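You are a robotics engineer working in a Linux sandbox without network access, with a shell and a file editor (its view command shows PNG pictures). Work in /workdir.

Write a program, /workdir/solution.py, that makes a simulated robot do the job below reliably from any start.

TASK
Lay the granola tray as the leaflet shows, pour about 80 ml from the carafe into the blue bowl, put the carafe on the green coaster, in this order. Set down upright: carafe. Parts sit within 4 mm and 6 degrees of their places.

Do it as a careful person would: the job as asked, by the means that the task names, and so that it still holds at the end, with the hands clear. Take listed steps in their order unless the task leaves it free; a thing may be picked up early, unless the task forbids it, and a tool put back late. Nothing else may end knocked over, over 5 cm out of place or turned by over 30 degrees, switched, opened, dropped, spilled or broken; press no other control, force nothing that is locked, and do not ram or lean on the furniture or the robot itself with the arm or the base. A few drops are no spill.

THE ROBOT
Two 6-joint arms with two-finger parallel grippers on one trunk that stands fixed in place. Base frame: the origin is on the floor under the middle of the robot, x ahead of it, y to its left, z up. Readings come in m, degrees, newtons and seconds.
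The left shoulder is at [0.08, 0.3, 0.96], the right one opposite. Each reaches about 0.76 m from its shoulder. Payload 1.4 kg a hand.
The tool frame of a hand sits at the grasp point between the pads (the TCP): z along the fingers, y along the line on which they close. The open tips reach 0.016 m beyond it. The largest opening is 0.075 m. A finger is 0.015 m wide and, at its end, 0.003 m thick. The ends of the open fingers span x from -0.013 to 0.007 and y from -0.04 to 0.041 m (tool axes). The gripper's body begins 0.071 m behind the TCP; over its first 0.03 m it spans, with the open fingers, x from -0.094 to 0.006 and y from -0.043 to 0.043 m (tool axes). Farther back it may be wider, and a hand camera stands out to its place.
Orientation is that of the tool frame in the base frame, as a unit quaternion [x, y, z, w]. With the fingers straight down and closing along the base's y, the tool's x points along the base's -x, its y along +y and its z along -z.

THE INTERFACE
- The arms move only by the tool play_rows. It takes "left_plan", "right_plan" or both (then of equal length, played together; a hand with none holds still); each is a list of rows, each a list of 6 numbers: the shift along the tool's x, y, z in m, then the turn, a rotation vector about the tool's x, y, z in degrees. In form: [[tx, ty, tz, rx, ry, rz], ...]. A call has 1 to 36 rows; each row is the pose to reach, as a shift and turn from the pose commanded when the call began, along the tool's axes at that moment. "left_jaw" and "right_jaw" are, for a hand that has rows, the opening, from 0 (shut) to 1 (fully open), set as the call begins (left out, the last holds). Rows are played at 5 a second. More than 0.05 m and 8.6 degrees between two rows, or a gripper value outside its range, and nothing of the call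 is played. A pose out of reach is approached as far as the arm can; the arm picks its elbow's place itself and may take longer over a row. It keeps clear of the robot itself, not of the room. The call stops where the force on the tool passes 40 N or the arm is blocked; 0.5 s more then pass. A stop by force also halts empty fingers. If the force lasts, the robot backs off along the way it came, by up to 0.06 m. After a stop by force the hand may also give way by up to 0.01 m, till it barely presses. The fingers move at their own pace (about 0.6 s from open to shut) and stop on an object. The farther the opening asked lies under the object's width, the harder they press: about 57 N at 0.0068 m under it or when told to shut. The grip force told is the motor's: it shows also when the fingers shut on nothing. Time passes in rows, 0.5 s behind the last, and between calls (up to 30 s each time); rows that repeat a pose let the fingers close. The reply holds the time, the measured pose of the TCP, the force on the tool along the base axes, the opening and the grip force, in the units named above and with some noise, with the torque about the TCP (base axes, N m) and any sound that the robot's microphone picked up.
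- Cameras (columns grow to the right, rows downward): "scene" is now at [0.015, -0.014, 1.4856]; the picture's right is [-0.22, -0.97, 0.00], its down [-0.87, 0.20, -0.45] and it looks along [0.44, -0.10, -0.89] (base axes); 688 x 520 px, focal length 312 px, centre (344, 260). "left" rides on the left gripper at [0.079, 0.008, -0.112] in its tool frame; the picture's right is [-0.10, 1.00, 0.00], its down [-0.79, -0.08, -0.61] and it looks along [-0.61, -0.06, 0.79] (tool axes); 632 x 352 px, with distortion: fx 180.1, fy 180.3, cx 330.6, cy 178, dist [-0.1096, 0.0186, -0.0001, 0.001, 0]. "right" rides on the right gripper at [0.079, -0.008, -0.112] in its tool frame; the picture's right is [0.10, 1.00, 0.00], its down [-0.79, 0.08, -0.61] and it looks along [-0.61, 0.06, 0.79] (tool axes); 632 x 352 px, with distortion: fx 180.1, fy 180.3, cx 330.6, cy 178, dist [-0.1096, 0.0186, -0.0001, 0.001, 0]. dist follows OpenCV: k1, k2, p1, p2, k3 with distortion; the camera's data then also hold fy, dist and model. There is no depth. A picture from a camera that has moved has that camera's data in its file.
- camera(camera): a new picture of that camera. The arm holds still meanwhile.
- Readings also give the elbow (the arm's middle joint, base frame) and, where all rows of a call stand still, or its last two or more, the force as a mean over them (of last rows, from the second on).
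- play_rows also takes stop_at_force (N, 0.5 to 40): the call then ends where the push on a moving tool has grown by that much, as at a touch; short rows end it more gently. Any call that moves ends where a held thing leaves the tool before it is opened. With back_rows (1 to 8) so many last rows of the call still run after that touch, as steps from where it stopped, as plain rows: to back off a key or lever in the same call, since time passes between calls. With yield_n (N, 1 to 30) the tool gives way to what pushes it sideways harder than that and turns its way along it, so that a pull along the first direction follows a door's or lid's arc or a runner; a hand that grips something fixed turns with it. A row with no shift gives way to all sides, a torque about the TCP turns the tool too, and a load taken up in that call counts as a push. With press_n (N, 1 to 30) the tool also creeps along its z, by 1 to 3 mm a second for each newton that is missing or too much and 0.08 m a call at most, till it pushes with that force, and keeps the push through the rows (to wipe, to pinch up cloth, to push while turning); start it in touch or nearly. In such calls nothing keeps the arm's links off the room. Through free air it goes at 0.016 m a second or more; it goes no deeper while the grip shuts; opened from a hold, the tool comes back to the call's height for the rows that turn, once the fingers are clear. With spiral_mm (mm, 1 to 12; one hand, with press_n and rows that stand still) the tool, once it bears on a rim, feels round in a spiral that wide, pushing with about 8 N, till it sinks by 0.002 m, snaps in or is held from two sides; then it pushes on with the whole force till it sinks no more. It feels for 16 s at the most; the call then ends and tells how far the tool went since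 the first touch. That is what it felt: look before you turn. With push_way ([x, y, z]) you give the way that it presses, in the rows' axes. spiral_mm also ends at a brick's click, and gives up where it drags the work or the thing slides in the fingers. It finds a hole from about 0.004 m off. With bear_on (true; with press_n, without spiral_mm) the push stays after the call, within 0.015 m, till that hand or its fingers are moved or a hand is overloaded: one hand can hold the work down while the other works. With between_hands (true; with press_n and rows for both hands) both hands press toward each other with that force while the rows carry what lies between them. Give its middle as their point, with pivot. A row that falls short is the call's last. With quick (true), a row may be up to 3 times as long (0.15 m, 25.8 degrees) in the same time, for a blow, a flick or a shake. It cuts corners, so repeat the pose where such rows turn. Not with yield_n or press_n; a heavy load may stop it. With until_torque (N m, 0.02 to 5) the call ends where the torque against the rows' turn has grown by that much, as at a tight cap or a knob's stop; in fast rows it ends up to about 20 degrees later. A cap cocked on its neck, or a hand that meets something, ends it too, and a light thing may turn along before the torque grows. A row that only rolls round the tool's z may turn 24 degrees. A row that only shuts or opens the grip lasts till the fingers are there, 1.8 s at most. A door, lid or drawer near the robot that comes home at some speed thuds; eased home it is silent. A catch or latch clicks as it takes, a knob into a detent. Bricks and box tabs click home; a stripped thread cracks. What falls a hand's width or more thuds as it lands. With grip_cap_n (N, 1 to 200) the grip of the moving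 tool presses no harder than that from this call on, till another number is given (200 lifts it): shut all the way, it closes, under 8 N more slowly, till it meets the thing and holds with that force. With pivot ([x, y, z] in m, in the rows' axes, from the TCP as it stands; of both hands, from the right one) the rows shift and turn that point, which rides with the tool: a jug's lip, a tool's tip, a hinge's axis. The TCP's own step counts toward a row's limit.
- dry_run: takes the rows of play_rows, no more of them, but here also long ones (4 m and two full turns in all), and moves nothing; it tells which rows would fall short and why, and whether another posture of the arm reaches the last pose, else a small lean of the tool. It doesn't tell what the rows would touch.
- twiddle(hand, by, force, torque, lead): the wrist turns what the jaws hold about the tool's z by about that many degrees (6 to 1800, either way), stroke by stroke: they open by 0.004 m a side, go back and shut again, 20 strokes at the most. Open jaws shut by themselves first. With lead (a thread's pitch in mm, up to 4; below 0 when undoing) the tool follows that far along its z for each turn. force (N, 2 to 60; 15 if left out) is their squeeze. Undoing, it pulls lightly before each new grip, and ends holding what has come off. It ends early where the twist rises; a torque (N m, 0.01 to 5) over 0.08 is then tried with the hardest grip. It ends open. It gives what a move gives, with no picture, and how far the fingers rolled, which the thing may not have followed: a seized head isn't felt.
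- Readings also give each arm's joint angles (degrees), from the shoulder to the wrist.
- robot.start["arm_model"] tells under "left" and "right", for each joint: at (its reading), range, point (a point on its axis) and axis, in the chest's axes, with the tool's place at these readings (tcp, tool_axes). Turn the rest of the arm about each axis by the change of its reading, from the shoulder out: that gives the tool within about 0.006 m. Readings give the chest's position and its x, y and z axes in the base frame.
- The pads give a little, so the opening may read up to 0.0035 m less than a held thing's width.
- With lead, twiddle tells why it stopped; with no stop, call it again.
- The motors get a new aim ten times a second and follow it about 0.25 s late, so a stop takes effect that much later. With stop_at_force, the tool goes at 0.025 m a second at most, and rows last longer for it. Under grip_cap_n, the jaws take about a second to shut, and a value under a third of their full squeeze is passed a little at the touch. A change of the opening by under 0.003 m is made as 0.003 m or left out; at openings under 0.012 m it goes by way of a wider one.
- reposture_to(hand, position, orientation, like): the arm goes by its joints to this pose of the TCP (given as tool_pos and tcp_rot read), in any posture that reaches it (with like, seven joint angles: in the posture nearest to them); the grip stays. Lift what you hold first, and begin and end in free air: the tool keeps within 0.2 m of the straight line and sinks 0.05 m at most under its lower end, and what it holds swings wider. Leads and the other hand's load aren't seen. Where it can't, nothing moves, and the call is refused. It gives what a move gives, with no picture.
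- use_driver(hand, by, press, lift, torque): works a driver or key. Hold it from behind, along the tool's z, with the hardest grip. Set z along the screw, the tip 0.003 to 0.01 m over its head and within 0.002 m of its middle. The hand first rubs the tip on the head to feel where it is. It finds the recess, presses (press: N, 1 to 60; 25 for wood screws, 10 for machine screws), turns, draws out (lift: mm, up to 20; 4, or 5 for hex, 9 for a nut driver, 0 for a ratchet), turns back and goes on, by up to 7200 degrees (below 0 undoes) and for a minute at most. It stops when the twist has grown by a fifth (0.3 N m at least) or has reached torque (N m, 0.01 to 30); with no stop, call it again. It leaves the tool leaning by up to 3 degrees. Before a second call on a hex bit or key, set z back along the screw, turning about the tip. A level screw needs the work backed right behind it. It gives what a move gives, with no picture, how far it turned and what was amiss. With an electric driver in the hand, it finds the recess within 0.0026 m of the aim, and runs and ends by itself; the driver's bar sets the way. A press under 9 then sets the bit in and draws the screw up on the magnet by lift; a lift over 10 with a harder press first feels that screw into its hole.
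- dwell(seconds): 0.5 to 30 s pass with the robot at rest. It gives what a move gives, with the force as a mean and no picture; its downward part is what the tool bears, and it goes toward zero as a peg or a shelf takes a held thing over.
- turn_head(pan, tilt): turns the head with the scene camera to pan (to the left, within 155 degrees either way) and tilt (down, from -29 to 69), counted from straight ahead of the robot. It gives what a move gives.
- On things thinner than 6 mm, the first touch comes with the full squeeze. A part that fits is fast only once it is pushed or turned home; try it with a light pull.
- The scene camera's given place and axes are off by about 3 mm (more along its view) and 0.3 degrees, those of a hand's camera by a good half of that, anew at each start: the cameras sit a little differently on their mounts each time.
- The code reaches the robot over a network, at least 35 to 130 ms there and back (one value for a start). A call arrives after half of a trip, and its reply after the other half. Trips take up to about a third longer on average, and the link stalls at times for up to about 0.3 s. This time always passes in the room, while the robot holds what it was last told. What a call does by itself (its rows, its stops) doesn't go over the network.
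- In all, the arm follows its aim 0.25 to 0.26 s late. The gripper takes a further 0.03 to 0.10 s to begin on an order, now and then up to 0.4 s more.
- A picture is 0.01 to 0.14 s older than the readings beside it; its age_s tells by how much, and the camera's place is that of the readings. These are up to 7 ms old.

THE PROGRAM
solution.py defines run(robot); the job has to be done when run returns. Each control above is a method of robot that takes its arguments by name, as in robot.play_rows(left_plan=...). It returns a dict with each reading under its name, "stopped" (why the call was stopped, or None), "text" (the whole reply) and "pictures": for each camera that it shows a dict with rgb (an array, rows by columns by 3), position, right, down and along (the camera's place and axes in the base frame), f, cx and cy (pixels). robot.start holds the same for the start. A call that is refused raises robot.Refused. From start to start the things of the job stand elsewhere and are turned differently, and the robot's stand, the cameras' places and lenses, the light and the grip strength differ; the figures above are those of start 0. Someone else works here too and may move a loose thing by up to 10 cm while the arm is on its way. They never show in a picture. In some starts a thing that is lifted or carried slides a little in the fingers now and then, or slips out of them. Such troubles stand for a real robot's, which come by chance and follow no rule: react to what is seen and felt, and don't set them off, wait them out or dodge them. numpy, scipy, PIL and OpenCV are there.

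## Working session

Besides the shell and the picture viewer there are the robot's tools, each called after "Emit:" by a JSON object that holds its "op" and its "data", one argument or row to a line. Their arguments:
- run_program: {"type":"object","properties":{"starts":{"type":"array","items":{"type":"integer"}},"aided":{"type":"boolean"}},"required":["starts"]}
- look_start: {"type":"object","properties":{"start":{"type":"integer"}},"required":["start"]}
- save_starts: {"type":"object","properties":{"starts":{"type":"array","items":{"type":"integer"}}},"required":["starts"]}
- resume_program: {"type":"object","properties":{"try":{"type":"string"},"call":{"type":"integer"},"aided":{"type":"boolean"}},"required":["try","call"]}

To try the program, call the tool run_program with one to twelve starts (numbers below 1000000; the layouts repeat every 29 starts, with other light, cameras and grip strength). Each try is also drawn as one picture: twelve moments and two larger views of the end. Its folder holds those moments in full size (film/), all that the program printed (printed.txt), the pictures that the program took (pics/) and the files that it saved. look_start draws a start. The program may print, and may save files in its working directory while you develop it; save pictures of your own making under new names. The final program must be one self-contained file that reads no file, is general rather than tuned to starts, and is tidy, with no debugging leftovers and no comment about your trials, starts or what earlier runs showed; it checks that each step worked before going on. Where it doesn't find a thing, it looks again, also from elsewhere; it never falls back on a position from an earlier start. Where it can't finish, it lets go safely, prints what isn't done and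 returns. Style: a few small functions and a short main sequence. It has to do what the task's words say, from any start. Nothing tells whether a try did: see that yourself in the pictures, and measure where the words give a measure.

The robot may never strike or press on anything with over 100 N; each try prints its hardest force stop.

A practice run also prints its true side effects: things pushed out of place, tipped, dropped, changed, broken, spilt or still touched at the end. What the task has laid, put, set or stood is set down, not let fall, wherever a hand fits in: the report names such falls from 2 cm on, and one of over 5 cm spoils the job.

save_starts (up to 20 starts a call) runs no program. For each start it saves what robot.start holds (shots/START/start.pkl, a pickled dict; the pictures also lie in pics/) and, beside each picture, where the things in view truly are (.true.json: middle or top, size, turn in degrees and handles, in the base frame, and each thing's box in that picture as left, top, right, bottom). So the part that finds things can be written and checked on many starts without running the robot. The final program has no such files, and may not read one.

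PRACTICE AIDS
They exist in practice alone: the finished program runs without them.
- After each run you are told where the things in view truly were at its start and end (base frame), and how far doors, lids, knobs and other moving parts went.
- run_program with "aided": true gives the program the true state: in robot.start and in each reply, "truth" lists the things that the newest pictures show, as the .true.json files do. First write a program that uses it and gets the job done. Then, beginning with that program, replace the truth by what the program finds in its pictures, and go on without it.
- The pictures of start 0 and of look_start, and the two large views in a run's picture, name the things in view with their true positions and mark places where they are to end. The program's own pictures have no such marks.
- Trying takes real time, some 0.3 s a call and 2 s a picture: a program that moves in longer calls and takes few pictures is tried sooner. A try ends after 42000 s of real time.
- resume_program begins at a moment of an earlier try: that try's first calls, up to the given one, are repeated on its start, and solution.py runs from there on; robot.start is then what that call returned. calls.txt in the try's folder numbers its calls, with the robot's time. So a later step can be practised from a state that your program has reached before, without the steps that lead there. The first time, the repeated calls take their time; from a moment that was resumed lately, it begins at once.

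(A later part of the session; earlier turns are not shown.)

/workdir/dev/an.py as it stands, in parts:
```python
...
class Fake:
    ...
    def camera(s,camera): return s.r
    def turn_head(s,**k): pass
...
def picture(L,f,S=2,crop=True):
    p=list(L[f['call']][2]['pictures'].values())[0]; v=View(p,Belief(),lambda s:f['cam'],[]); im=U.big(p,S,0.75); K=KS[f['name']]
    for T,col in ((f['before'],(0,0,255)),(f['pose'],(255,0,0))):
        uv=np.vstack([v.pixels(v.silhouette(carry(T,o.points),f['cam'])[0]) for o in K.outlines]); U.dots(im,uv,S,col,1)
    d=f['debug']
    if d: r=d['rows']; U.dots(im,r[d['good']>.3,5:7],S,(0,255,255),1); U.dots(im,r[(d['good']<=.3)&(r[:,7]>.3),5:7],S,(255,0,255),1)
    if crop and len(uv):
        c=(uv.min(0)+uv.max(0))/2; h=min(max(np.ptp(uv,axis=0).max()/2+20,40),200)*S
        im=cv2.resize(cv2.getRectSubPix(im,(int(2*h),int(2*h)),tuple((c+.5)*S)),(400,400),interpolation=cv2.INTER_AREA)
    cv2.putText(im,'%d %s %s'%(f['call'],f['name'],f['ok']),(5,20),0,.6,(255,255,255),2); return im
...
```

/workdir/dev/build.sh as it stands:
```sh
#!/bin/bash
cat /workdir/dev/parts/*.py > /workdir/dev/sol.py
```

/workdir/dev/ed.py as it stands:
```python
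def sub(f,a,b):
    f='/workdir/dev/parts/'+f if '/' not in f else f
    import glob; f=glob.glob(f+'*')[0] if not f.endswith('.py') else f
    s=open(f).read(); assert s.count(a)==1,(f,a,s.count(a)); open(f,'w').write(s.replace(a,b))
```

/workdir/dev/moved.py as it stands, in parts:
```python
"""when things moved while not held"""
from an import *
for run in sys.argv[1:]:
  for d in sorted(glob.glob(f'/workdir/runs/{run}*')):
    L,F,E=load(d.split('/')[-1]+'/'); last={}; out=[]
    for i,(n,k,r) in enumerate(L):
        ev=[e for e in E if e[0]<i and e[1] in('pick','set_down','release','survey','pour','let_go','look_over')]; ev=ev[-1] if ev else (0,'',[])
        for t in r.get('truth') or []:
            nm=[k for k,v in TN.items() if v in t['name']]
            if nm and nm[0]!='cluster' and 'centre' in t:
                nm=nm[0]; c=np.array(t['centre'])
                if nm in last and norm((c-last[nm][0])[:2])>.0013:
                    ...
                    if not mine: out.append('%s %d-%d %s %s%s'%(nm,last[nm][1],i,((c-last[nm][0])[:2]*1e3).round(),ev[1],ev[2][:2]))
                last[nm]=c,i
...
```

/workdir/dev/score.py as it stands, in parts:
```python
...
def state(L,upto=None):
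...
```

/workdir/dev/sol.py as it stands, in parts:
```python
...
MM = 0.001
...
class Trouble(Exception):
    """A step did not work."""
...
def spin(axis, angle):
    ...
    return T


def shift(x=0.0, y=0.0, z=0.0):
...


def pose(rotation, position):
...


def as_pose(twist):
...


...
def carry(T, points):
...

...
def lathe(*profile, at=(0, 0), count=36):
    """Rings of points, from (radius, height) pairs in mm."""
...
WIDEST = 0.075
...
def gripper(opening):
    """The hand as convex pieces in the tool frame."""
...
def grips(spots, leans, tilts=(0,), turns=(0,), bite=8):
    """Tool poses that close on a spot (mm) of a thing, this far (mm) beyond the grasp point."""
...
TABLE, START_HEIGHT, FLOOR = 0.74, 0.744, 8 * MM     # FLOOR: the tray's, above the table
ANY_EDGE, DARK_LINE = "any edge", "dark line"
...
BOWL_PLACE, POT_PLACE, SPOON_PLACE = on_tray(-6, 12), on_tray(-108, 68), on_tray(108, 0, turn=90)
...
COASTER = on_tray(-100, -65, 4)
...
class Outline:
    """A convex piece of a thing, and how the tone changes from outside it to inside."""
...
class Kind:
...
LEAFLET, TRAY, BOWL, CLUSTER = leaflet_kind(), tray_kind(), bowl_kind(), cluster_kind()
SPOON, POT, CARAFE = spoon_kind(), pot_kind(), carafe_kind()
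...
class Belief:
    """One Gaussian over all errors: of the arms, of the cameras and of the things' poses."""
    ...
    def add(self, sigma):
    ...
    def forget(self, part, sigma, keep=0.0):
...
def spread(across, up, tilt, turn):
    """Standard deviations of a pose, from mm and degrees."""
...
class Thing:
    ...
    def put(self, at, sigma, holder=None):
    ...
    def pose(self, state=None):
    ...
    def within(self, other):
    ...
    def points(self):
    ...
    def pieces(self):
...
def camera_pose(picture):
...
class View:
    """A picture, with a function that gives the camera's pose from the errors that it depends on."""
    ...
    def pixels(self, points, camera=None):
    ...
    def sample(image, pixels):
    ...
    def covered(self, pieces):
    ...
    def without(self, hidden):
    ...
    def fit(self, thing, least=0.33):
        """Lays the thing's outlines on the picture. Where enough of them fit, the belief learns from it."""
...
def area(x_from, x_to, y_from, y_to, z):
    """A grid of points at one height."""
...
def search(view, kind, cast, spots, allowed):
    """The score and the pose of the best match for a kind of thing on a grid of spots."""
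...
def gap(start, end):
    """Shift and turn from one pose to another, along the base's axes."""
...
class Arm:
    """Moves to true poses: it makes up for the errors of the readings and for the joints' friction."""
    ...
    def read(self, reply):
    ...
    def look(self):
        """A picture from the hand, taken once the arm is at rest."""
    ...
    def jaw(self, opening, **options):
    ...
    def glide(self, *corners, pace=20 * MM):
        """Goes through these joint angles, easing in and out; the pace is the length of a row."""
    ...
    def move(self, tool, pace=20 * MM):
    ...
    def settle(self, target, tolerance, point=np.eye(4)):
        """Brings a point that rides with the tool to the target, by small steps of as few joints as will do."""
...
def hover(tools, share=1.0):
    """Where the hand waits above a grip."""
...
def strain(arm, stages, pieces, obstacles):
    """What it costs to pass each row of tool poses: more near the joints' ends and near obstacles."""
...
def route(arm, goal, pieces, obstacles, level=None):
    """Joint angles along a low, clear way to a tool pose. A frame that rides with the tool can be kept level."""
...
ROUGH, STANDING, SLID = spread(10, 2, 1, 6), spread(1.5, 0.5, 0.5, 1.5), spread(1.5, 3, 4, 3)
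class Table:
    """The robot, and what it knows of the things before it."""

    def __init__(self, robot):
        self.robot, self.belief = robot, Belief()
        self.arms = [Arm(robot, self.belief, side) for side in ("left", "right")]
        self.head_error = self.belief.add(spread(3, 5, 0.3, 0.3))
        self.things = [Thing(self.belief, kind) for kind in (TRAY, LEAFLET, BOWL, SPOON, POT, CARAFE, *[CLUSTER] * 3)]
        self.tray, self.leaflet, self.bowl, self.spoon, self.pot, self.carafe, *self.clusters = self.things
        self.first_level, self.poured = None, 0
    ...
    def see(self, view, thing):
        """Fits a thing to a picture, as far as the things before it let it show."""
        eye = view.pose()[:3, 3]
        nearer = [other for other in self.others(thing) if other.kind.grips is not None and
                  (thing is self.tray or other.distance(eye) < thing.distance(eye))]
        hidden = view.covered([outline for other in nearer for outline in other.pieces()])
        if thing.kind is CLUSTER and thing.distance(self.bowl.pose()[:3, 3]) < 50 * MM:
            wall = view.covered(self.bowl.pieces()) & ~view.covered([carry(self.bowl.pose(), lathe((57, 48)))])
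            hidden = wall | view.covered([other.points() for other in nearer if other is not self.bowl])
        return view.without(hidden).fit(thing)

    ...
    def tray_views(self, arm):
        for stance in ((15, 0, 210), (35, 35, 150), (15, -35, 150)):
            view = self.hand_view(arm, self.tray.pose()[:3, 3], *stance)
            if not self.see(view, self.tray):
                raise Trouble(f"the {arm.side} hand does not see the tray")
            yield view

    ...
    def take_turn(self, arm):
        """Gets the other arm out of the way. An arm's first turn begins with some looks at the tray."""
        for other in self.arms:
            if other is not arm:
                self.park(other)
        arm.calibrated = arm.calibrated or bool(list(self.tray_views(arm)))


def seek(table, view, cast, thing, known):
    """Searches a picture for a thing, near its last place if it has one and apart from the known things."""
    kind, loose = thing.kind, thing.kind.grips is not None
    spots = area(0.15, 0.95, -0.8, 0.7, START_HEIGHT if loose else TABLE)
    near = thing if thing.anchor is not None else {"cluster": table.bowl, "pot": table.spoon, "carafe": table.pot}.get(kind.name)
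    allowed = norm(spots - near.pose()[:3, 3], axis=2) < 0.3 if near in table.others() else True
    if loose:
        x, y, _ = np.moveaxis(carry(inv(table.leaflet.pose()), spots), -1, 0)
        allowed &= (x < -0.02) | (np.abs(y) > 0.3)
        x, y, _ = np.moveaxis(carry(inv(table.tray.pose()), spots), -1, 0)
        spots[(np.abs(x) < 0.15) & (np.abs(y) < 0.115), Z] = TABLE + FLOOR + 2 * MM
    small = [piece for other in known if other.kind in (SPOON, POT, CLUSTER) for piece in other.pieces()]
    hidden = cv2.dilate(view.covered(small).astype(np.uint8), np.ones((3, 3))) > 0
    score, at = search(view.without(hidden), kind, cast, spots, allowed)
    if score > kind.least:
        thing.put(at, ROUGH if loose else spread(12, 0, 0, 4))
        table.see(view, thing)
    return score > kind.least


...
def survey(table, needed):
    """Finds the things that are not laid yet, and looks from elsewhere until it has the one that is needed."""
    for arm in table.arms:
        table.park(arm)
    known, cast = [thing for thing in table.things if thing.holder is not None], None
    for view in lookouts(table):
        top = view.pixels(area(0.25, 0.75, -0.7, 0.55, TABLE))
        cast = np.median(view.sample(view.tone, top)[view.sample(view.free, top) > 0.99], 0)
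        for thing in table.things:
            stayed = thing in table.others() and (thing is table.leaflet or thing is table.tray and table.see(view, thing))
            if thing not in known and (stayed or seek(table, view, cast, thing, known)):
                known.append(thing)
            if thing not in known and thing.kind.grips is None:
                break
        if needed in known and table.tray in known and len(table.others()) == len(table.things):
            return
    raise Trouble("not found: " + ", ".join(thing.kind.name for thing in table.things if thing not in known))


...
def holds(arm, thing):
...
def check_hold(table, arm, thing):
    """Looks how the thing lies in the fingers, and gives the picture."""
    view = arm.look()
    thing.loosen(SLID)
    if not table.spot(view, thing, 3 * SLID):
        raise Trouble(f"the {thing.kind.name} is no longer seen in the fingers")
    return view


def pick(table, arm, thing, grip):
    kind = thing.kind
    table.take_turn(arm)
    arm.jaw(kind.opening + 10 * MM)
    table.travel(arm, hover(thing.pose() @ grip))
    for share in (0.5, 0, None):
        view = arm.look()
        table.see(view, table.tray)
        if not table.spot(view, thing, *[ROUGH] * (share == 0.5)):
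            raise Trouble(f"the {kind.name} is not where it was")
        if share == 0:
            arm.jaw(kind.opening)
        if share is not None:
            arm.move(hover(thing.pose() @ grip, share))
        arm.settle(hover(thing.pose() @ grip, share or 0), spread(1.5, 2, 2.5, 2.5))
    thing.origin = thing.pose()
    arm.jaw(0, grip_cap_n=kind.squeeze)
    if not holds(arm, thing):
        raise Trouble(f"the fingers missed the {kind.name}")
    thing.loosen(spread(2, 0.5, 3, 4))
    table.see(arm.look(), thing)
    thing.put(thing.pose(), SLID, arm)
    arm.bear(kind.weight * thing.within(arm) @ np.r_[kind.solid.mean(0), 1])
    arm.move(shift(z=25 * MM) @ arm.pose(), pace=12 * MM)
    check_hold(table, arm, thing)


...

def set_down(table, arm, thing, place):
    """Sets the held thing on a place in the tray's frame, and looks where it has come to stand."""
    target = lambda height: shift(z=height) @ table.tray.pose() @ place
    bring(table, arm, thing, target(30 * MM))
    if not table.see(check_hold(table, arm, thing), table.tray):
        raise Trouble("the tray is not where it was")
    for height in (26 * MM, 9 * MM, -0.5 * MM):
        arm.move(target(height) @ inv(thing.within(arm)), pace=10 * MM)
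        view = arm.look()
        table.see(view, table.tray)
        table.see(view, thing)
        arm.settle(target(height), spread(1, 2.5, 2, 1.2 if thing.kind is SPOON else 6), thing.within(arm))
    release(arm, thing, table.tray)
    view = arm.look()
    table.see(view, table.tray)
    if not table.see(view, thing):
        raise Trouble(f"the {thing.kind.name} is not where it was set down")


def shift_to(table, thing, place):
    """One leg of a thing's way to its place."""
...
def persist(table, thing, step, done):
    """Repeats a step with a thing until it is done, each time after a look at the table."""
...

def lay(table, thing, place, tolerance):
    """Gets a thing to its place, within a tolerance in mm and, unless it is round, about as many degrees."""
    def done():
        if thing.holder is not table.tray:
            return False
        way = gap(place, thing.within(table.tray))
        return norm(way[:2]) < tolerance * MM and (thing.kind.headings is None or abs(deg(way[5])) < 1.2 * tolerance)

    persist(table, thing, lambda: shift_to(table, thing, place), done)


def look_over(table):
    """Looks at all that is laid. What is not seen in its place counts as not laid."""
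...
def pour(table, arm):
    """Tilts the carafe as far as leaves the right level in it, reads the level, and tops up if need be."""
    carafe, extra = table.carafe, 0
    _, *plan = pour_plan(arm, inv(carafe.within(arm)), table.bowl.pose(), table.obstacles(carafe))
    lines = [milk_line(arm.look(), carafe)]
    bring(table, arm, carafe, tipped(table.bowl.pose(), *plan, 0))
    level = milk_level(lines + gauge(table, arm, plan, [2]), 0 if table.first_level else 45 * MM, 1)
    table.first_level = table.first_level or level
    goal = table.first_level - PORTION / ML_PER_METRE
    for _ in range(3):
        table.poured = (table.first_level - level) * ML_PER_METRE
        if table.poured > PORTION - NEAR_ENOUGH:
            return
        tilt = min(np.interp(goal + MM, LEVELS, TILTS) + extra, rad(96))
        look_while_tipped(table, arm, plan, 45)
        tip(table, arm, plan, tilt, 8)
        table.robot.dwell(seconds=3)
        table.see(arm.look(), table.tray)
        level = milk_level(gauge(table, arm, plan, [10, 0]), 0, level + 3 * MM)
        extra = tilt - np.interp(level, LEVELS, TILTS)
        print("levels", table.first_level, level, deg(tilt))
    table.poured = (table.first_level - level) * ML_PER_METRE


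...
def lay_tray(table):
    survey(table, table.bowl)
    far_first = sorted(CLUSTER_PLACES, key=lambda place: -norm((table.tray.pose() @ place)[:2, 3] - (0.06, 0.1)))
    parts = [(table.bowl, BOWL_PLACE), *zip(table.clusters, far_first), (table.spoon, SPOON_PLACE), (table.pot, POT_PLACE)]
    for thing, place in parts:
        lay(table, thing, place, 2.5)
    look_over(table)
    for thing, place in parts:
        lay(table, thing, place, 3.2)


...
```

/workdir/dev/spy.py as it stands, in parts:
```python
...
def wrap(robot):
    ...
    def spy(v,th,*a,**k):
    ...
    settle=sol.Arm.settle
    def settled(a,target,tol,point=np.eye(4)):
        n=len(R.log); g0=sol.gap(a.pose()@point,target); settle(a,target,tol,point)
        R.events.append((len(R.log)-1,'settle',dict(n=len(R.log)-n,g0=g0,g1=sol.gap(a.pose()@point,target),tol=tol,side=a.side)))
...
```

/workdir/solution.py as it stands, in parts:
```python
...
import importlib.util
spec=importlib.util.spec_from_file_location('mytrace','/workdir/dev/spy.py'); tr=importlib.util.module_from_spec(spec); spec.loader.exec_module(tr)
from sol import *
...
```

View /workdir/dev/a.png

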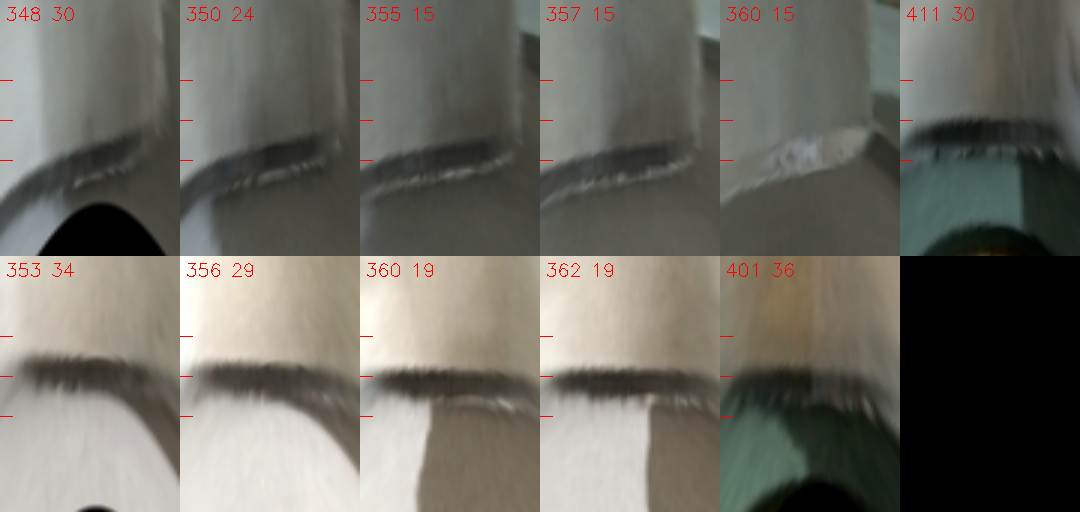

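```bash
cd /workdir/dev; cp -r parts parts_c5; cat > e1.py <<'E'
from ed import sub
# ---- things
sub('20','TABLE, START_HEIGHT, FLOOR = 0.74, 0.744, 8 * MM','TABLE, START_HEIGHT, FLOOR = 0.74, 0.7435, 8 * MM')
sub('20','''def turns(*degrees):''','''def spread(across, up, tilt, turn):
    """Standard deviations of a pose, from mm and degrees."""
    return np.r_[across * MM, across * MM, up * MM, rad([tilt, tilt, turn])]


def turns(*degrees):''')
sub('30','''def spread(across, up, tilt, turn):
    """Standard deviations of a pose, from mm and degrees."""
    return np.r_[across * MM, across * MM, up * MM, rad([tilt, tilt, turn])]


''','')
sub('20','''    rests: tuple = ()  ''','''    play: tuple = (1.5, 3, 4, 3)    # how it may shift in the fingers, as for spread()
    rests: tuple = ()  ''')
sub('20','''    return Kind("bowl", body, [Outline''','''    inside = lathe((38, 5), (43, 11), (46, 20), (49, 30), (52, 40), (55, 47))
    return Kind("bowl", np.r_[body, inside], [Outline''')
sub('20','''grips=grips([(0, 0, 12)], (22, 15, 28, 8, 34, 40)), width=28 * MM, opening=42 * MM, squeeze=4,
                rests=[COASTER])''','''grips=grips([(0, 0, 12)], (15, 22, 8, 28, 34, 40), bite=6.5), width=28 * MM, opening=39 * MM,
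                squeeze=4, play=(1.5, 2, 2, 0), rests=[COASTER])''')
sub('20','''                Outline(lathe((26.4, 1), (25.6, 55), (25.3, 74)), ANY_EDGE, 0.6 * MM, top=72 * MM)]''',
'''                Outline(lathe((24, 4.3), (26.3, 8), (25.6, 55), (25.3, 74)), ANY_EDGE, 0.6 * MM, top=72 * MM),
                Outline(lathe((24, 4.3), (24, 20)), (0.3, 0, 0), top=5 * MM)]''')
sub('20','squeeze=45, weight=2.6, rests=','squeeze=45, weight=2.6, play=(1.5, 2.5, 0.5, 0),\n                rests=')
# ---- seeing
sub('30','''        self.belief.forget(self.error, sigma * (1, 1, 1, 1, 1, self.kind.headings is not None))

    def loosen(self, sigma):
        self.put(self.pose(), sigma, self.holder)
''','''        self.belief.forget(self.error, np.zeros(6))
        self.loosen(sigma)

    def loosen(self, sigma):
        self.belief.cov[self.error, self.error] += np.square(sigma) * (1, 1, 1, 1, 1, self.kind.headings is not None)
''')
sub('30','''the belief learns from it."""
        belief, outlines = self.belief, thing.kind.outlines
        if not outlines:
            return False
''','''the belief learns from it.

        Tells whether they did, or gives None where too little of the thing could show.
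        """
        belief, outlines = self.belief, thing.kind.outlines
        if not outlines:
            return None
''')
sub('30','''        if not shown.any():
            return False''','''        if not shown.any():
            return None''')
sub('30','''            if len(rows) < 12:
                return False''','''            if len(rows) < 16:
                return None''')
sub('30','''good.sum() < max(10, least * len(rows))''','''good.sum() < max(9, least * len(rows))''')
# ---- search
sub('35','''def search(view, kind, cast, spots, allowed):
    """The score and the pose of the best match for a kind of thing on a grid of spots."""''','''def search(view, kind, cast, spots, favour):
    """The score and the pose of the best match for a kind of thing on a grid of spots; `favour` adds to their scores."""''')
sub('35','''np.eye(4)[None]) * allowed
    places = spots.reshape(-1, 3)[np.argsort(-rough, axis=None)[:np.clip(np.count_nonzero(rough), 1, 800)]]
''','''np.eye(4)[None])
    best = np.argsort(-rough - favour, axis=None)[:800]
    places = spots.reshape(-1, 3)[best]
''')
sub('35','''places[:, None], headings)
''','''places[:, None], headings) + favour.ravel()[best, None]
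''')
# ---- plan
sub('50','''def lift_over(''','''def viewpoint(arm, point, stance, obstacles):
    """A tool pose from which the hand's camera sees a point, as near to a stance as the arm can stand.

    A stance is the slope and the turn of the line of sight in degrees, and its length in mm.
    """
    changes = np.array(list(itertools.product(range(-24, 25, 6), range(-45, 46, 15), (-30, 0, 30), (-14, -7, 0))))
    slope, turn, distance, off_fingers = (changes + (*stance, 25)).T
    tools = (shift(*point) @ spin(Z, np.arctan2(*(point - arm.base)[1::-1]) + rad(turn)) @ spin(Y, rad(180 - slope))
             @ shift(z=-distance * MM) @ spin(Y, rad(off_fingers)) @ shift(*-arm.mount[:3, 3]))
    costs = strain(arm, tools[:, None], gripper(WIDEST), obstacles[::3] + (0, 0, 20 * MM))
    if costs.min() == np.inf:
        raise Trouble(f"the {arm.side} hand cannot get there to look")
    return tools[np.argmin(costs + norm(changes / (12, 25, 40, 20), axis=1))]


def lift_over(''')
E
python e1.py
cat > parts/60_table.py <<'E'
# ---------------------------------------------------------------- the table

ROUGH, NUDGED, DRAGGED = spread(10, 2, 1, 6), spread(1, 0.2, 0.2, 1), spread(1.5, 0, 0, 0.5)
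WIDE_STANCES, STEEP_STANCES = ((36, 0, 360), (48, 35, 310), (40, -35, 320)), ((18, 30, 230), (18, -30, 230))


class Table:
    """The robot, and what it knows of the things before it."""

    def __init__(self, robot):
        self.robot, self.belief = robot, Belief()
        self.arms = [Arm(robot, self.belief, side) for side in ("left", "right")]
        self.head_error = self.belief.add(spread(3, 5, 0.3, 0.3))
        self.things = [Thing(self.belief, kind) for kind in (TRAY, LEAFLET, BOWL, SPOON, POT, CARAFE, *[CLUSTER] * 3)]
        self.tray, self.leaflet, self.bowl, self.spoon, self.pot, self.carafe, *self.clusters = self.things
        self.first_level, self.poured = None, 0

    def others(self, thing=None):
        return [other for other in self.things if other is not thing and other.anchor is not None]

    def laid(self):
        return [thing for thing in self.things if thing.holder is self.tray]

    def obstacles(self, but=None):
        return np.vstack([np.zeros((0, 3))] + [other.points() for other in self.others(but)])

    def see(self, view, thing):
        """Fits a thing to a picture, as far as the things before it let it show."""
        eye = view.pose()[:3, 3]
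        nearer = [other for other in self.others(thing) if other.kind.grips is not None and
                  (thing is self.tray or other.distance(eye) < thing.distance(eye))]
        hidden = view.covered([outline for other in nearer for outline in other.pieces()])
        if thing.kind is CLUSTER and thing.distance(self.bowl.pose()[:3, 3]) < 50 * MM:
            wall = view.covered(self.bowl.pieces()) & ~view.covered([carry(self.bowl.pose(), lathe((57, 48)))])
            hidden = wall | view.covered([other.points() for other in nearer if other is not self.bowl])
        return view.without(hidden).fit(thing)

    def spot(self, view, thing, doubt):
        """Fits a thing where it is believed to be, and failing that with more doubt."""
        seen = self.see(view, thing)
        if seen is False:
            thing.loosen(doubt)
            seen = self.see(view, thing)
        return seen

    def bearings(self, view, but=None):
        """Fits the tray, and the bowl once it stands on it. Tells whether the tray was seen."""
        seen = self.see(view, self.tray)
        if self.bowl in self.laid() and self.bowl is not but:
            self.see(view, self.bowl)
        return seen

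    def head_view(self, pan, tilt):
        for arm in self.arms:
            self.park(arm)
        self.robot.turn_head(pan=pan, tilt=tilt)
        picture = self.robot.camera(camera="scene")["pictures"]["scene"]
        return View(picture, self.belief, lambda state: camera_pose(picture) @ as_pose(state[self.head_error]),
                    self.head_error)

    def hand_view(self, arm, point, stance):
        self.travel(arm, viewpoint(arm, point, stance, self.obstacles()))
        return arm.look()

    def travel(self, arm, tool):
        arm.glide(*route(arm, tool, gripper(arm.opening), self.obstacles()), pace=35 * MM)

    def park(self, arm):
        if norm(arm.joints - arm.parking) > rad(12):
            self.travel(arm, arm.pose(joints=arm.parking))

    def take_turn(self, arm):
        """Gets the other arm out of the way. An arm's first turn begins with some looks at the tray."""
        for other in self.arms:
            if other is not arm:
                self.park(other)
        if not arm.calibrated:
            views = (self.hand_view(arm, self.tray.pose()[:3, 3], stance) for stance in WIDE_STANCES)
            arm.calibrated = sum(bool(self.see(view, self.tray)) for view in views) > 1
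        if not arm.calibrated:
            raise Trouble(f"the {arm.side} hand does not see the tray")


def seek(table, view, cast, thing, known):
    """Searches a picture for a thing, near its last place if it has one and apart from the known things."""
    kind, loose, new = thing.kind, thing.kind.grips is not None, thing.anchor is None
    spots = area(0.15, 0.95, -0.8, 0.7, START_HEIGHT if loose else TABLE)
    near = {"cluster": table.bowl, "pot": table.spoon, "carafe": table.pot}.get(kind.name) if new else thing
    away = norm(spots - near.pose()[:3, 3], axis=2) if near in table.others() else np.full(spots.shape[:2], 0.2)
    favour = 0.1 * (away < 15 * MM) * (kind is CLUSTER) - (away > 0.3)
    if loose:
        x, y, _ = np.moveaxis(carry(inv(table.leaflet.pose()), spots), -1, 0)
        favour -= (x > -0.02) & (np.abs(y) < 0.3)
        x, y, _ = np.moveaxis(carry(inv(table.tray.pose()), spots), -1, 0)
        spots[(np.abs(x) < 0.15) & (np.abs(y) < 0.115), Z] = TABLE + FLOOR + 2 * MM
    small = [piece for other in known if other.kind in (SPOON, POT, CLUSTER) for piece in other.pieces()]
    hidden = cv2.dilate(view.covered(small).astype(np.uint8), np.ones((3, 3))) > 0
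    score, at = search(view.without(hidden), kind, cast, spots, favour)
    if score < kind.least:
        return False
    untouched = new or thing.origin is None and thing.distance(at[:3, 3]) < 15 * MM
    thing.put(at, spread(12, 0, 0, 4) if not loose else spread(10, 0.7, 0.3, 6) if untouched else ROUGH)
    table.see(view, thing)
    return True


def lookouts(table, needed):
    """Pictures of the table: from the head, and from the hands over the needed thing's last place and all about."""
    def closely():
        arm = min(table.arms, key=lambda arm: needed.distance(arm.base))
        table.take_turn(arm)
        return table.hand_view(arm, needed.pose()[:3, 3], (18, 0, 260))

    if needed.kind is CLUSTER and needed.origin is not None and needed.holder is None:
        yield closely()
    for pan, tilt in ((0, 62), (-20, 54), (20, 54)):
        yield table.head_view(pan, tilt)
    if needed in table.others():
        yield closely()
    for arm in table.arms if table.tray in table.others() else ():
        table.take_turn(arm)
        for share, turn in itertools.product((1.3, 0.4), (25, -25)):
            yield table.hand_view(arm, np.array([0.52, share * arm.base[Y], TABLE]), (30, turn, 340))


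def survey(table, needed):
    """Finds the things that are not laid yet, and looks from elsewhere until it has those of the needed kind."""
    known = table.laid()
    for view in lookouts(table, needed):
        top = view.pixels(area(0.25, 0.75, -0.7, 0.55, TABLE))
        cast = np.median(view.sample(view.tone, top)[view.sample(view.free, top) > 0.99], 0)
        for thing in table.things:
            stayed = thing in table.others() and (thing is table.leaflet or thing is table.tray and table.see(view, thing))
            if thing not in known and (stayed or seek(table, view, cast, thing, known)):
                known.append(thing)
            if thing not in known and thing.kind.grips is None:
                break
        missing = [thing for thing in table.things
                   if thing not in known and (thing.kind in (TRAY, needed.kind) or thing.anchor is None)]
        if not missing:
            return
    raise Trouble("not found: " + ", ".join(thing.kind.name for thing in missing))


E
cat > e2.py <<'E'
from ed import sub
sub('70','''    thing.loosen(SLID)
    if not table.spot(view, thing, 3 * SLID):
''','''    thing.loosen(spread(*thing.kind.play))
    if table.spot(view, thing, spread(5, 8, 10, 10)) is False or not holds(arm, thing):
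''')
sub('70','''    for share in (0.5, 0, None):
        view = arm.look()
        table.see(view, table.tray)
        if not table.spot(view, thing, *[ROUGH] * (share == 0.5)):
            raise Trouble(f"the {kind.name} is not where it was")
        if share == 0:
            arm.jaw(kind.opening)
        if share is not None:
            arm.move(hover(thing.pose() @ grip, share))
        arm.settle(hover(thing.pose() @ grip, share or 0), spread(1.5, 2, 2.5, 2.5))
    thing.origin = thing.pose()
''','''    for share, opening in ((0.5, kind.opening + 10 * MM), (0, kind.opening)):
        view = arm.look()
        table.bearings(view, but=thing)
        if table.spot(view, thing, ROUGH * share) is False:
            raise Trouble(f"the {kind.name} is not where it was")
        arm.jaw(opening)
        arm.move(hover(thing.pose() @ grip, share))
        arm.settle(hover(thing.pose() @ grip, share), spread(1.5, 2, 2.5, 2.5))
    table.see(arm.look(), thing)
    arm.settle(thing.pose() @ grip, spread(1.5, 1.2, 2.5, 2.5))
    thing.origin = thing.pose()
''')
sub('70','''    thing.loosen(spread(2, 0.5, 3, 4))
    table.see(arm.look(), thing)
    thing.put(thing.pose(), SLID, arm)
''','''    thing.loosen(spread(*kind.play) * (1.3, 1.3, 0.2, 1, 1, 1.3))
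    table.see(arm.look(), thing)
    thing.put(thing.pose(), spread(*kind.play), arm)
''')
sub('70','''def set_down(table''','''def look_over(table, arm, point):
    """Looks down on what is laid, from two sides. What should show there and does not counts as not laid."""
    table.tray.loosen(DRAGGED)
    verdicts = {thing: [] for thing in table.laid()}
    for thing in verdicts:
        thing.loosen(NUDGED)
    for stance in STEEP_STANCES:
        view = table.hand_view(arm, point, stance)
        if not table.spot(view, table.tray, 4 * DRAGGED):
            raise Trouble("the tray is not where it was")
        for thing, seen in verdicts.items():
            seen.append(table.spot(view, thing, 3 * NUDGED) if thing.distance(point) < 0.1 else None)
    for thing, seen in verdicts.items():
        if False in seen and True not in seen:
            print(f"the {thing.kind.name} is not where it was set down")
            thing.put(thing.pose(), ROUGH)


def set_down(table''')
sub('70','''    if not table.see(check_hold(table, arm, thing), table.tray):''','''    if not table.bearings(check_hold(table, arm, thing)):''')
sub('70','''        view = arm.look()
        table.see(view, table.tray)
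        table.see(view, thing)
''','''        view = arm.look()
        table.bearings(view)
        thing.loosen(0.3 * spread(*thing.kind.play))
        table.see(view, thing)
''')
sub('70','''    view = arm.look()
    table.see(view, table.tray)
    if not table.see(view, thing):
        raise Trouble(f"the {thing.kind.name} is not where it was set down")
''','''    look_over(table, arm, thing.pose()[:3, 3])
''')
s=open('parts/70_handle.py').read(); i=s.index('def lay(table'); open('parts/70_handle.py','w').write(s[:i]+'''def shifted(table, thing, place):
    """A cluster's place goes half the way that the bowl is off its own."""
    if thing.kind is not CLUSTER:
        return place
    return shift(*gap(BOWL_PLACE, table.bowl.within(table.tray))[:2] / 2) @ place


def in_place(table, thing, place, tolerance):
    """Whether a thing is laid within a tolerance in mm and, unless it is round, about as many degrees."""
    if thing not in table.laid():
        return False
    way = gap(shifted(table, thing, place), thing.within(table.tray))
    return norm(way[:2]) < tolerance * MM and (thing.kind.headings is None or abs(deg(way[5])) < 1.2 * tolerance)


def lay(table, thing, place, tolerance):
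    persist(table, thing, lambda: shift_to(table, thing, shifted(table, thing, place)),
            lambda: in_place(table, thing, place, tolerance))


''')
sub('80','table.see(view, table.tray)\n','table.bearings(view)\n')
sub('80','goal + MM,','goal + 1.5 * MM,')
sub('90','''    parts = [(table.bowl, BOWL_PLACE), *zip(table.clusters, far_first), (table.spoon, SPOON_PLACE), (table.pot, POT_PLACE)]
    for thing, place in parts:
        lay(table, thing, place, 2.5)
    look_over(table)
    for thing, place in parts:
        lay(table, thing, place, 3.2)
''','''    parts = [(table.bowl, BOWL_PLACE), *zip(table.clusters[::-1], far_first),
             (table.spoon, SPOON_PLACE), (table.pot, POT_PLACE)]
    for _ in range(2 * len(parts)):
        left = [part for part in parts if not in_place(table, *part, 3)]
        if not left:
            return
        lay(table, *left[0], 2.4)
    raise Trouble("the parts do not stay in their places")
''')
sub('spy.py' if 0 else '/workdir/dev/spy.py',"def settled(","def settled(")
E
python e2.py; bash build.sh; python -c "import sol"; grep -n SLID sol.py; cp full.txt ../solution.py; python an.py 022_start4 re carafe 352 999 | cut -c1-900;  python an.py 022_start3 re carafe 347 999 | cut -c1-900
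```

```text
353 cara 96/122  [1.9 0.4 1.2] | 356 cara 95/136  [2.3 0.8 0.9] | 360 cara 95/128  [2.6 1.2 0.7] | 362 cara 78/106  [1.7 0.6 0.9] | 365 cara* 70/108  [2.6 0.4 1.6] 
== pour ['right'] | 369 cara* 82/114  [ 3.   1.8 -2.9] t1/3 | 371 cara* 78/108  [ 1.4  1.3 -0.6] t45/47 | 376 cara* 71/115  [ 2.  -4.  -2.5] t9/13 | 378 cara* 65/110  [ 1.3 -2.1  0.1] t1/2 
== set_down ['right', 'carafe'] | 380 cara* 61/108  [0.5 3.1 1. ] t2/1 | 382 cara* 59/109  [ 1.5  3.  -0.1] | 386 cara* 59/109  [ 1.2  3.  -0.2] t1/2 | 394 cara* 60/107  [ 0.2  3.  -1.3] 
== release ['right', 'carafe', 'tray'] | 401 cara 86/121  [ 1.   2.9 -0.1]
348 cara 97/129  [ 2.4  4.6 -0.9] | 350 cara 100/140  [ 3.7  1.4 -0.8] | 355 cara 61/132  [4.9 0.8 0. ] | 357 cara 79/113  [2.7 3.5 0.1] t2/0 | 360 cara* 89/123  [ 4.9  3.4 -6.5] t1/0 
== pour ['right'] | 365 cara* 81/117  [0.9 3.2 1.5] t2/5 | 367 cara* 80/115  [0.7 2.4 0.5] t44/46 | 372 cara* 69/118  [ 1.7  0.6 -1.6] t10/10 | 374 cara* 73/116  [ 2.3  1.  -1.1] t1/2 | 376 cara* 78/119  [ 1.2  3.9 -0.9] t45/45 | 381 cara* 65/116  [ 2.2  0.9 -1.1] t10/11 | 383 cara* 69/115  [ 2.6  0.7 -1.3] t1/2 
== set_down ['right', 'carafe'] | 385 cara* 70/120  [-0.   4.4  0.4] | 387 cara* 70/117  [2.4 2.1 0.2] t2/2 | 398 cara* 41/116  [2.7 3.3 0.3] t2/4 | 403 cara* 43/116  [ 2.8  2.8 -0.9] t1/3 
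== release ['right', 'carafe', 'tray'] | 411 cara 85/127  [0.2 0.8 0.6]
```

Emit:
{"op": "run_program", "data": {
  "starts": [0,1,2,5],
  "aided": true
}}

```text
start 0: the program ran to its end; ended at 1266 s after 844 calls; force stops 0; side effects: none; picture: runs/023_start0/film.png
truly, at the start (base frame, m): blue bowl middle [0.607, 0.191, 0.768], turned -94.0 degrees; breakfast spoon middle [0.5, -0.549, 0.754], turned -19.0 degrees; syrup pot middle [0.472, -0.417, 0.766], turned -109.0 degrees; large granola cluster middle [0.48, 0.314, 0.755], turned -94.0 degrees; large granola cluster middle [0.456, 0.246, 0.755], turned -44.0 degrees; large granola cluster middle [0.471, 0.175, 0.755], turned 6.0 degrees; bamboo granola tray middle [0.506, -0.115, 0.75], turned -104.0 degrees; carafe middle [0.614, -0.451, 0.8], turned -109.0 degrees; green coaster top [0.467, -0.002, 0.752], turned 76.0 degrees; breakfast parts tray middle [0.55, 0.24, 0.745], turned -94.0 degrees; breakfast fittings tray middle [0.525, -0.478, 0.745], turned -109.0 degrees
truly, at the end (base frame, m): blue bowl middle [0.518, -0.111, 0.772], turned -138.0 degrees; breakfast spoon middle [0.481, -0.217, 0.758], turned -13.0 degrees; syrup pot middle [0.599, -0.026, 0.77], turned -27.0 degrees; large granola cluster middle [0.536, -0.12, 0.763], turned -159.0 degrees; large granola cluster middle [0.516, -0.093, 0.763], turned 54.0 degrees; large granola cluster middle [0.504, -0.124, 0.763], turned 30.0 degrees; bamboo granola tray middle [0.508, -0.113, 0.75], turned -104.0 degrees; carafe middle [0.467, -0.002, 0.808], turned -7.0 degrees; green coaster top [0.469, 0.0, 0.752], turned 76.0 degrees
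the cluster is not where it was; looking again
serve 0.43157677249500914 right
levels 0.07200000000000001 0.031 83.02897693672384
73 ml poured

start 1: the program ran to its end; ended at 2015 s after 1201 calls; force stops 0; side effects: none; picture: runs/023_start1/film.png
truly, at the start (base frame, m): blue bowl middle [0.458, 0.287, 0.768], turned -79.0 degrees; breakfast spoon middle [0.332, -0.368, 0.754], turned -171.0 degrees; syrup pot middle [0.419, -0.47, 0.766], turned 99.0 degrees; large granola cluster middle [0.304, 0.375, 0.755], turned -79.0 degrees; large granola cluster middle [0.298, 0.302, 0.755], turned -29.0 degrees; large granola cluster middle [0.331, 0.238, 0.755], turned 21.0 degrees; bamboo granola tray middle [0.346, -0.048, 0.75], turned -91.0 degrees; carafe middle [0.278, -0.508, 0.8], turned 99.0 degrees; green coaster top [0.282, 0.053, 0.752], turned 89.0 degrees; breakfast parts tray middle [0.391, 0.32, 0.745], turned -79.0 degrees; breakfast fittings tray middle [0.344, -0.442, 0.745], turned 99.0 degrees; breakfast leaflet middle [0.684, -0.045, 0.873], turned -92.0 degrees
truly, at the end (base frame, m): blue bowl middle [0.375, -0.059, 0.772], turned -111.0 degrees; breakfast spoon middle [0.377, -0.143, 0.759], turned -12.0 degrees; syrup pot middle [0.422, 0.047, 0.77], turned -172.0 degrees; large granola cluster middle [0.371, -0.034, 0.763], turned 125.0 degrees; large granola cluster middle [0.366, -0.075, 0.763], turned -55.0 degrees; large granola cluster middle [0.394, -0.058, 0.763], turned 102.0 degrees; bamboo granola tray middle [0.361, -0.064, 0.75], turned -87.0 degrees; carafe middle [0.278, -0.508, 0.8], turned 99.0 degrees; green coaster top [0.291, 0.032, 0.752], turned 93.0 degrees; breakfast fittings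 tray middle [0.344, -0.442, 0.745], turned 99.0 degrees; breakfast parts tray middle [0.393, 0.317, 0.745], turned -79.0 degrees
the left arm was stopped: stopped in row 11 (left hand): the held thing left the tool; the commanded pose is now the measured one; looking again
the right arm cannot reach; looking again
the cluster is not where it was set down
the fingers missed the cluster; looking again
the cluster is not where it was; looking again
the cluster is not where it was; looking again
the fingers missed the cluster; looking again
the cluster is not where it was; looking again
the cluster is not where it was; looking again
the fingers missed the cluster; looking again
the cluster is not where it was; looking again
the right arm was stopped: stopped in row 4 (right hand): the held thing left the tool; the commanded pose is now the measured one; looking again
Not done: lay the tray, pour the milk, put the carafe on the coaster (it did not work with the cluster)

start 2: the program ran to its end; ended at 901 s after 583 calls; force stops 0; side effects: none; picture: runs/023_start2/film.png
truly, at the start (base frame, m): blue bowl middle [0.553, 0.187, 0.768], turned -84.0 degrees; breakfast spoon middle [0.429, -0.445, 0.754], turned -105.0 degrees; syrup pot middle [0.558, -0.407, 0.766], turned 165.0 degrees; large granola cluster middle [0.407, 0.287, 0.755], turned -84.0 degrees; large granola cluster middle [0.395, 0.216, 0.755], turned -34.0 degrees; large granola cluster middle [0.422, 0.149, 0.755], turned 16.0 degrees; bamboo granola tray middle [0.482, -0.097, 0.75], turned -92.0 degrees; carafe middle [0.535, -0.551, 0.8], turned 165.0 degrees; green coaster top [0.421, 0.005, 0.752], turned 88.0 degrees; breakfast parts tray middle [0.489,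 0.226, 0.745], turned -84.0 degrees; breakfast fittings tray middle [0.501, -0.464, 0.745], turned 165.0 degrees; breakfast leaflet middle [0.793, -0.165, 0.873], turned -86.0 degrees
truly, at the end (base frame, m): blue bowl middle [0.493, -0.092, 0.772], turned -75.0 degrees; breakfast spoon middle [0.477, -0.205, 0.758], turned -2.0 degrees; syrup pot middle [0.554, 0.009, 0.77], turned -106.0 degrees; bamboo granola tray middle [0.481, -0.097, 0.75], turned -92.0 degrees; carafe middle [0.417, 0.006, 0.808], turned -55.0 degrees
serve 0.3724075480259334 right
levels 0.0815 0.0465 79.5456765999023
levels 0.0815 0.0375 82.48265754763068
78 ml poured
the left arm was stopped: stopped in row 7 (left hand): the held thing left the tool; the commanded pose is now the measured one; looking again

start 5: the program ran to its end; ended at 814 s after 531 calls; force stops 0; side effects: none; picture: runs/023_start5/film.png
truly, at the start (base frame, m): blue bowl middle [0.561, 0.203, 0.768], turned -86.0 degrees; breakfast spoon middle [0.471, -0.589, 0.754], turned 3.0 degrees; syrup pot middle [0.395, -0.478, 0.766], turned -87.0 degrees; large granola cluster middle [0.419, 0.309, 0.755], turned -86.0 degrees; large granola cluster middle [0.404, 0.238, 0.755], turned -36.0 degrees; large granola cluster middle [0.428, 0.17, 0.755], turned 14.0 degrees; bamboo granola tray middle [0.535, -0.087, 0.75], turned -93.0 degrees; carafe middle [0.539, -0.455, 0.8], turned -87.0 degrees; green coaster top [0.475, 0.016, 0.752], turned 87.0 degrees; breakfast parts tray middle [0.498, 0.244, 0.745], turned -86.0 degrees; breakfast fittings tray middle [0.467, -0.514, 0.745], turned -87.0 degrees
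truly, at the end (base frame, m): blue bowl middle [0.547, -0.081, 0.772], turned -81.0 degrees; breakfast spoon middle [0.53, -0.195, 0.758], turned -2.0 degrees; syrup pot middle [0.608, 0.017, 0.77], turned 38.0 degrees; bamboo granola tray middle [0.534, -0.087, 0.75], turned -93.0 degrees; carafe middle [0.473, 0.017, 0.808], turned 31.0 degrees; green coaster top [0.474, 0.016, 0.752], turned 87.0 degrees; breakfast fittings tray middle [0.467, -0.514, 0.745], turned -87.0 degrees
serve 0.8048794508011554 right
levels 0.07 0.035 83.87108219988173
levels 0.07 0.0275 87.13346874758956
76 ml poured
```

```bash
cd /workdir/dev; python score.py 023; python rel.py 023; python moved.py 023 | cut -c1-1500
```

```text
023_start0 845 bo(2,-3) ca(2,-2) cl(6,-3)! cl(2,1) cl(1,-3)! sp(-1,-1)y1 sy(2,-1) | picks Lbo Lcl Lcl Rcl Lcl Rcl Lcl Rcl Rcl Rcl Rcl Rcl Rbo Rcl Rcl Rcl Rsp Rpo Rbo Rca 
      62 pick the cluster is not where it was
      pour at 810 believed 83.1 true [83] at45 44.9/44 before cl(6,-3)! cl(2,1) cl(1,-3)!
023_start1 1202 bo(2,2) ca(539,-41)! cl(2,2) cl(-6,9)! cl(0,2) sp(-28,12)y-15t7! sy(0,-1) | picks Lbo Lbo Lcl Lcl Lcl Rsp Lsp Lsp Rpo Rpo Rpo Rpo Rpo Rpo Rpo Rpo Rbo Lcl Lcl Rcl Rcl Rcl Lcl Lcl Rcl Rcl Rcl Rcl 
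      291 set_down the left arm was stopped: stopped in row 11 (left hand): the held thing left the tool; the commanded pose is n
      807 set_down the right arm cannot reach
      808 let_go the right arm cannot reach
      1016 pick the fingers missed the cluster
      1035 pick the cluster is not where it was
      1058 pick the cluster is not where it was
      1096 pick the fingers missed the cluster
      1106 pick the cluster is not where it was
      1113 pick the cluster is not where it was
      1155 pick the fingers missed the cluster
      1172 pick the cluster is not where it was
      1197 pick the right arm was stopped: stopped in row 4 (right hand): the held thing left the tool; the commanded pose is 
023_start2 584 bo(1,-0) ca(-1,-3) cl(5,0)! cl(3,2)! cl(2,-1) sp(0,-0)y0 sy(-0,1) | picks Lbo Rcl Lcl Rcl Rcl Rsp Rbo Rpo Rca Lca Lca Lca Lca 
      484 pick the left arm was stopped: stopped in row 7 (left hand): the held thing left the tool; the commanded pose is no
      pour at 378 believed 79.1 true [78] at45 45.2/44 before cl(5,0)! cl(3,2)! cl(2,-1)
023_start5 532 bo(-1,1) ca(-1,-1) cl(0,-1) cl(2,-0) cl(-0,0) sp(0,2)y1 sy(0,0) | picks Lbo Lcl Rcl Lcl Rcl Rcl Rsp Rpo Lpo Rca Lca 
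      pour at 435 believed 83.7 true [83] at45 44.9/44 before cl(0,-1) cl(2,-0) cl(-0,0)
023_start0 44Lbo t[-1.3 1.5] b[-0.2 0.5] | 148Rcl t[2.4 0.6] b[-1.8 -0.4] | 233Rcl t[ 1.4 -2. ] b[-0.7 -0.1] | 316Rcl t[-0.8 -2.7] b[ 1.2 -2.2] | 358Rcl t[ 3.2 -4.7] b[-2.  2.7]F | 397Rcl t[ 0.3 -4.3] b[ 0.3 -1.8] | 439Rcl t[-3.1 -3. ] b[ 1.6 -1.6] | 485Rcl t[-1.2 -0.5] b[-1.8 0.9] | 521Rbo t[ 1.4 -0.3] b[-2.  0.9] | 568Rcl t[3.2 2. ] b[-1.7 -1.4] | 611Rcl t[ 1.6 -1. ] b[-0.4 1.3] | 650Rcl t[ 0.8 -1.5] b[-0.8 1.6] | 693Rsp t[ 0.1 -1.2] b[-0.3 1.8] | 737Rpo t[1. 1.] b[-0.4 -1.8] | 773Rbo t[ 2.6 -1.9] b[-0.9 0. ] | 835Rca t[ 2.4 -1.3] b[0.4 0.6]
023_start1 45Lbo t[-0.2 0.8] b[0.6 1.4] | 84Lbo t[-0.2 0.8] b[0.6 0.7] | 128Lcl t[ 1.8 -0. ] b[-0.7 -2. ] | 169Lcl t[-0.4 0.9] b[ 1.2 -2.3] | 212Lcl t[4.3 1.5] b[-2.3 -3.5] | 333Lsp t[-2.5 1.6] b[ 2.2 -0.5] | 394Rpo t[-0.7 -2.1] b[-4.6 6.5]F | 458Rpo t[-1.1 4. ] b[-3.1 2.2] | 517Rpo t[ 1. -0.7] b[-4.9 6.4]F | 574Rpo t[-1.9 2.8] b[-4.7 4.3]F | 627Rpo t[-4.3 3.4] b[-3.7 2.8] | 684Rpo t[-2.2 2.8] b[-1.8 1.1] | 742Rpo t[-2.2 2.8] b[-3.1 2.4] | 856Rbo t[-0.2 1.7] b[-0.5 -1.4] | 910Lcl t[4.7 0.8] b[-2.2 -1.4] | 963Lcl t[-1.4 0.4] b[0.6 0.2]
023_start2 41Lbo t[ 1.7 -0.7] b[-0.1 0.1] | 89Rcl t[ 1.8 -0.9] b[-2.4 1.1] | 171Rcl t[ 1.2 -0.1] b[-2. -0.4] | 213Rcl t[2.1 0.2] b[-2.6 0.2] | 258Rsp t[ 1.6 -0. ] b[-1.2 -0. ] | 294Rbo t[0.6 0.2] b[-0.1 0.4] | 338Rpo t[-1.2 0.6] b[ 0.9 -1.4] | 406Rca t[ 7.4 -2. ] b[-8.  3.1] | 455Lca t[ 7.7 -0.6] b[-1.3 -0.5] | 527Lca t[ 6.7 -0.8] b[-0.1 0.1] | 574Lca t[ 2.6 -0.4] b[ 0. -0.3]
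023_start5 44Lbo t[0. 0.5] b[ 0.4 -0.4] | 139Rcl t[ 1.7 -0.9] b[-1.4 0.8] | 231Rcl t[ 0.3 -0.6] b[-1.3 0.7] | 274Rcl t[1.8 0.7] b[-2. -0.4] | 316Rsp t[-0.4 0.6] b[-0.2 0.4] | 397Lpo t[-0.5 0.1] b[-0.  0.7] | 475Rca t[ 5.9 -3.3] b[-1. 0.] | 522Lca t[ 1.4 -0.6] b[1.7 0.1]
toward camera, across: true place error | belief error before look | after look, z | true error in tray frame
bowl 9 mean [ 0.5  0.3 -0.3  0.6 -0.3  0.3  1.2  0.7 -0.4] sd [1.1 1.1 0.8 0.7 0.8 0.8 0.7 0.9 1.2]
cluster 21 mean [ 1.2 -0.7 -1.1 -0.  -1.  -0.4  0.7  0.4 -1.6] sd [1.9 1.8 1.6 1.2 1.3 1.5 0.5 1.6 1.8]
spoon 4 mean [-0.3  0.2  0.3 -0.2  0.1  0.4  1.5  0.9 -0.4] sd [1.5 1.  1.5 0.8 1.3 0.8 0.3 1.3 0.8]
pot 10 mean [-1.2  1.5 -2.5  2.6 -2.5  2.3  4.1 -0.7  1.7] sd [1.5 1.9 2.1 2.6 2.  2.7 2.4 1.3 2. ]
carafe 7 mean [ 4.9 -1.3 -3.6  1.1 -1.2  0.4  1.1  1.2 -4.2] sd [2.5 1.  2.3 0.8 2.9 1.1 1.  3.  2.2]
023_start0 bowl 235-236 [-1.  2.] release['right', 'cluster'] | bowl 317-318 [-1.  1.] release['right', 'cluster'] | bowl 335-336 [1. 1.] pick['right', 'cluster'] | bowl 344-345 [ 3. -1.] pick['right', 'cluster'] | bowl 359-360 [-4.  0.] release['right', 'cluster'] | bowl 377-378 [1. 1.] pick['right', 'cluster'] | bowl 384-385 [2. 0.] pick['right', 'cluster'] | bowl 398-399 [-3.  0.] release['right', 'cluster'] | bowl 417-418 [2. 0.] pick['right', 'cluster'] | bowl 596-597 [-1.  2.] pick['right', 'cluster'] | bowl 612-613 [-3.  1.] release['right', 'cluster'] | bowl 613-614 [-1. -1.] release['right', 'cluster'] | bowl 635-636 [ 1. -1.] pick['right', 'cluster'] | bowl 651-652 [-2.  1.] release['right', 'cluster']
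023_start1 bowl 213-214 [-2.  1.] release['left', 'cluster'] | bowl 314-315 [ 1. -1.] pick['left', 'spoon'] | bowl 432-433 [2. 0.] pick['right', 'pot'] | bowl 605-606 [ 2. -1.] pick['right', 'pot'] | bowl 781-782 [ 1. -1.] pick['right', 'pot'] | tray 850-851 [1. 1.] set_down['right', 'bowl'] | bowl 911-912 [ 2. -2.] release['left', 'cluster'] | spoon 911-912 [ 2. -2.] release['left', 'cluster'] | pot 911-912 [ 2. -2.] release['left', 'cluster'] | bowl 1015-1016 [  6. -10.] pick['right', 'cluster'] | spoon 1015-1016 [ 19. -13.] pick['right', 'cluster'] | pot 1015-1016 [-6. -5.] pick['right', 'cluster'] | tray 1015-1016 [  6. -12.] pick['right', 'cluster'] | bowl 1095-1096 [ 2. -6.] pick['left', 'cluster'] | spoon 1095-1096 [-1. -5.] pick['left', 'cluster'] | pot 1095-1096 [ 3. -7.] pick['left', 'cluster'] | tray 1095-1096 [ 2. -6.] pick['left', 'cluster'] | spoon 1146-1147 [ 2. -6.] pick['right', 'cluster'] | spoon 1148-1149 [ 0. -2.] pick['right', 'cluster'] | bowl 1154-1155 [-2.  5.] pick['right', 'cluster'] | spoon 1154-1155 [12. 41.] pick['right', 'cluster'] | pot 1154-1155 [-4.  6.] pick['right', 'cluster'] | tray 1154-1155 [-2.  6.] pick['right', 'cluster'] | spoon 1155-1156 [-5.  5.] let_go['cluster'] | spoon 1186-1187 [-1. -4.] pick['right', 'cluster'] | spoon 1187-1188 [1. 3.] pick['right', 'cluster'] | bowl 1193-1194 [-1.  1.] pick['right', 'cluster'] | pot 1193-1194 [-1.  1.] pick['right', 'cluster'] | tray 1193-1194 [-1.  1.] pick['right', 'cluster']
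023_start2 
023_start5 
```

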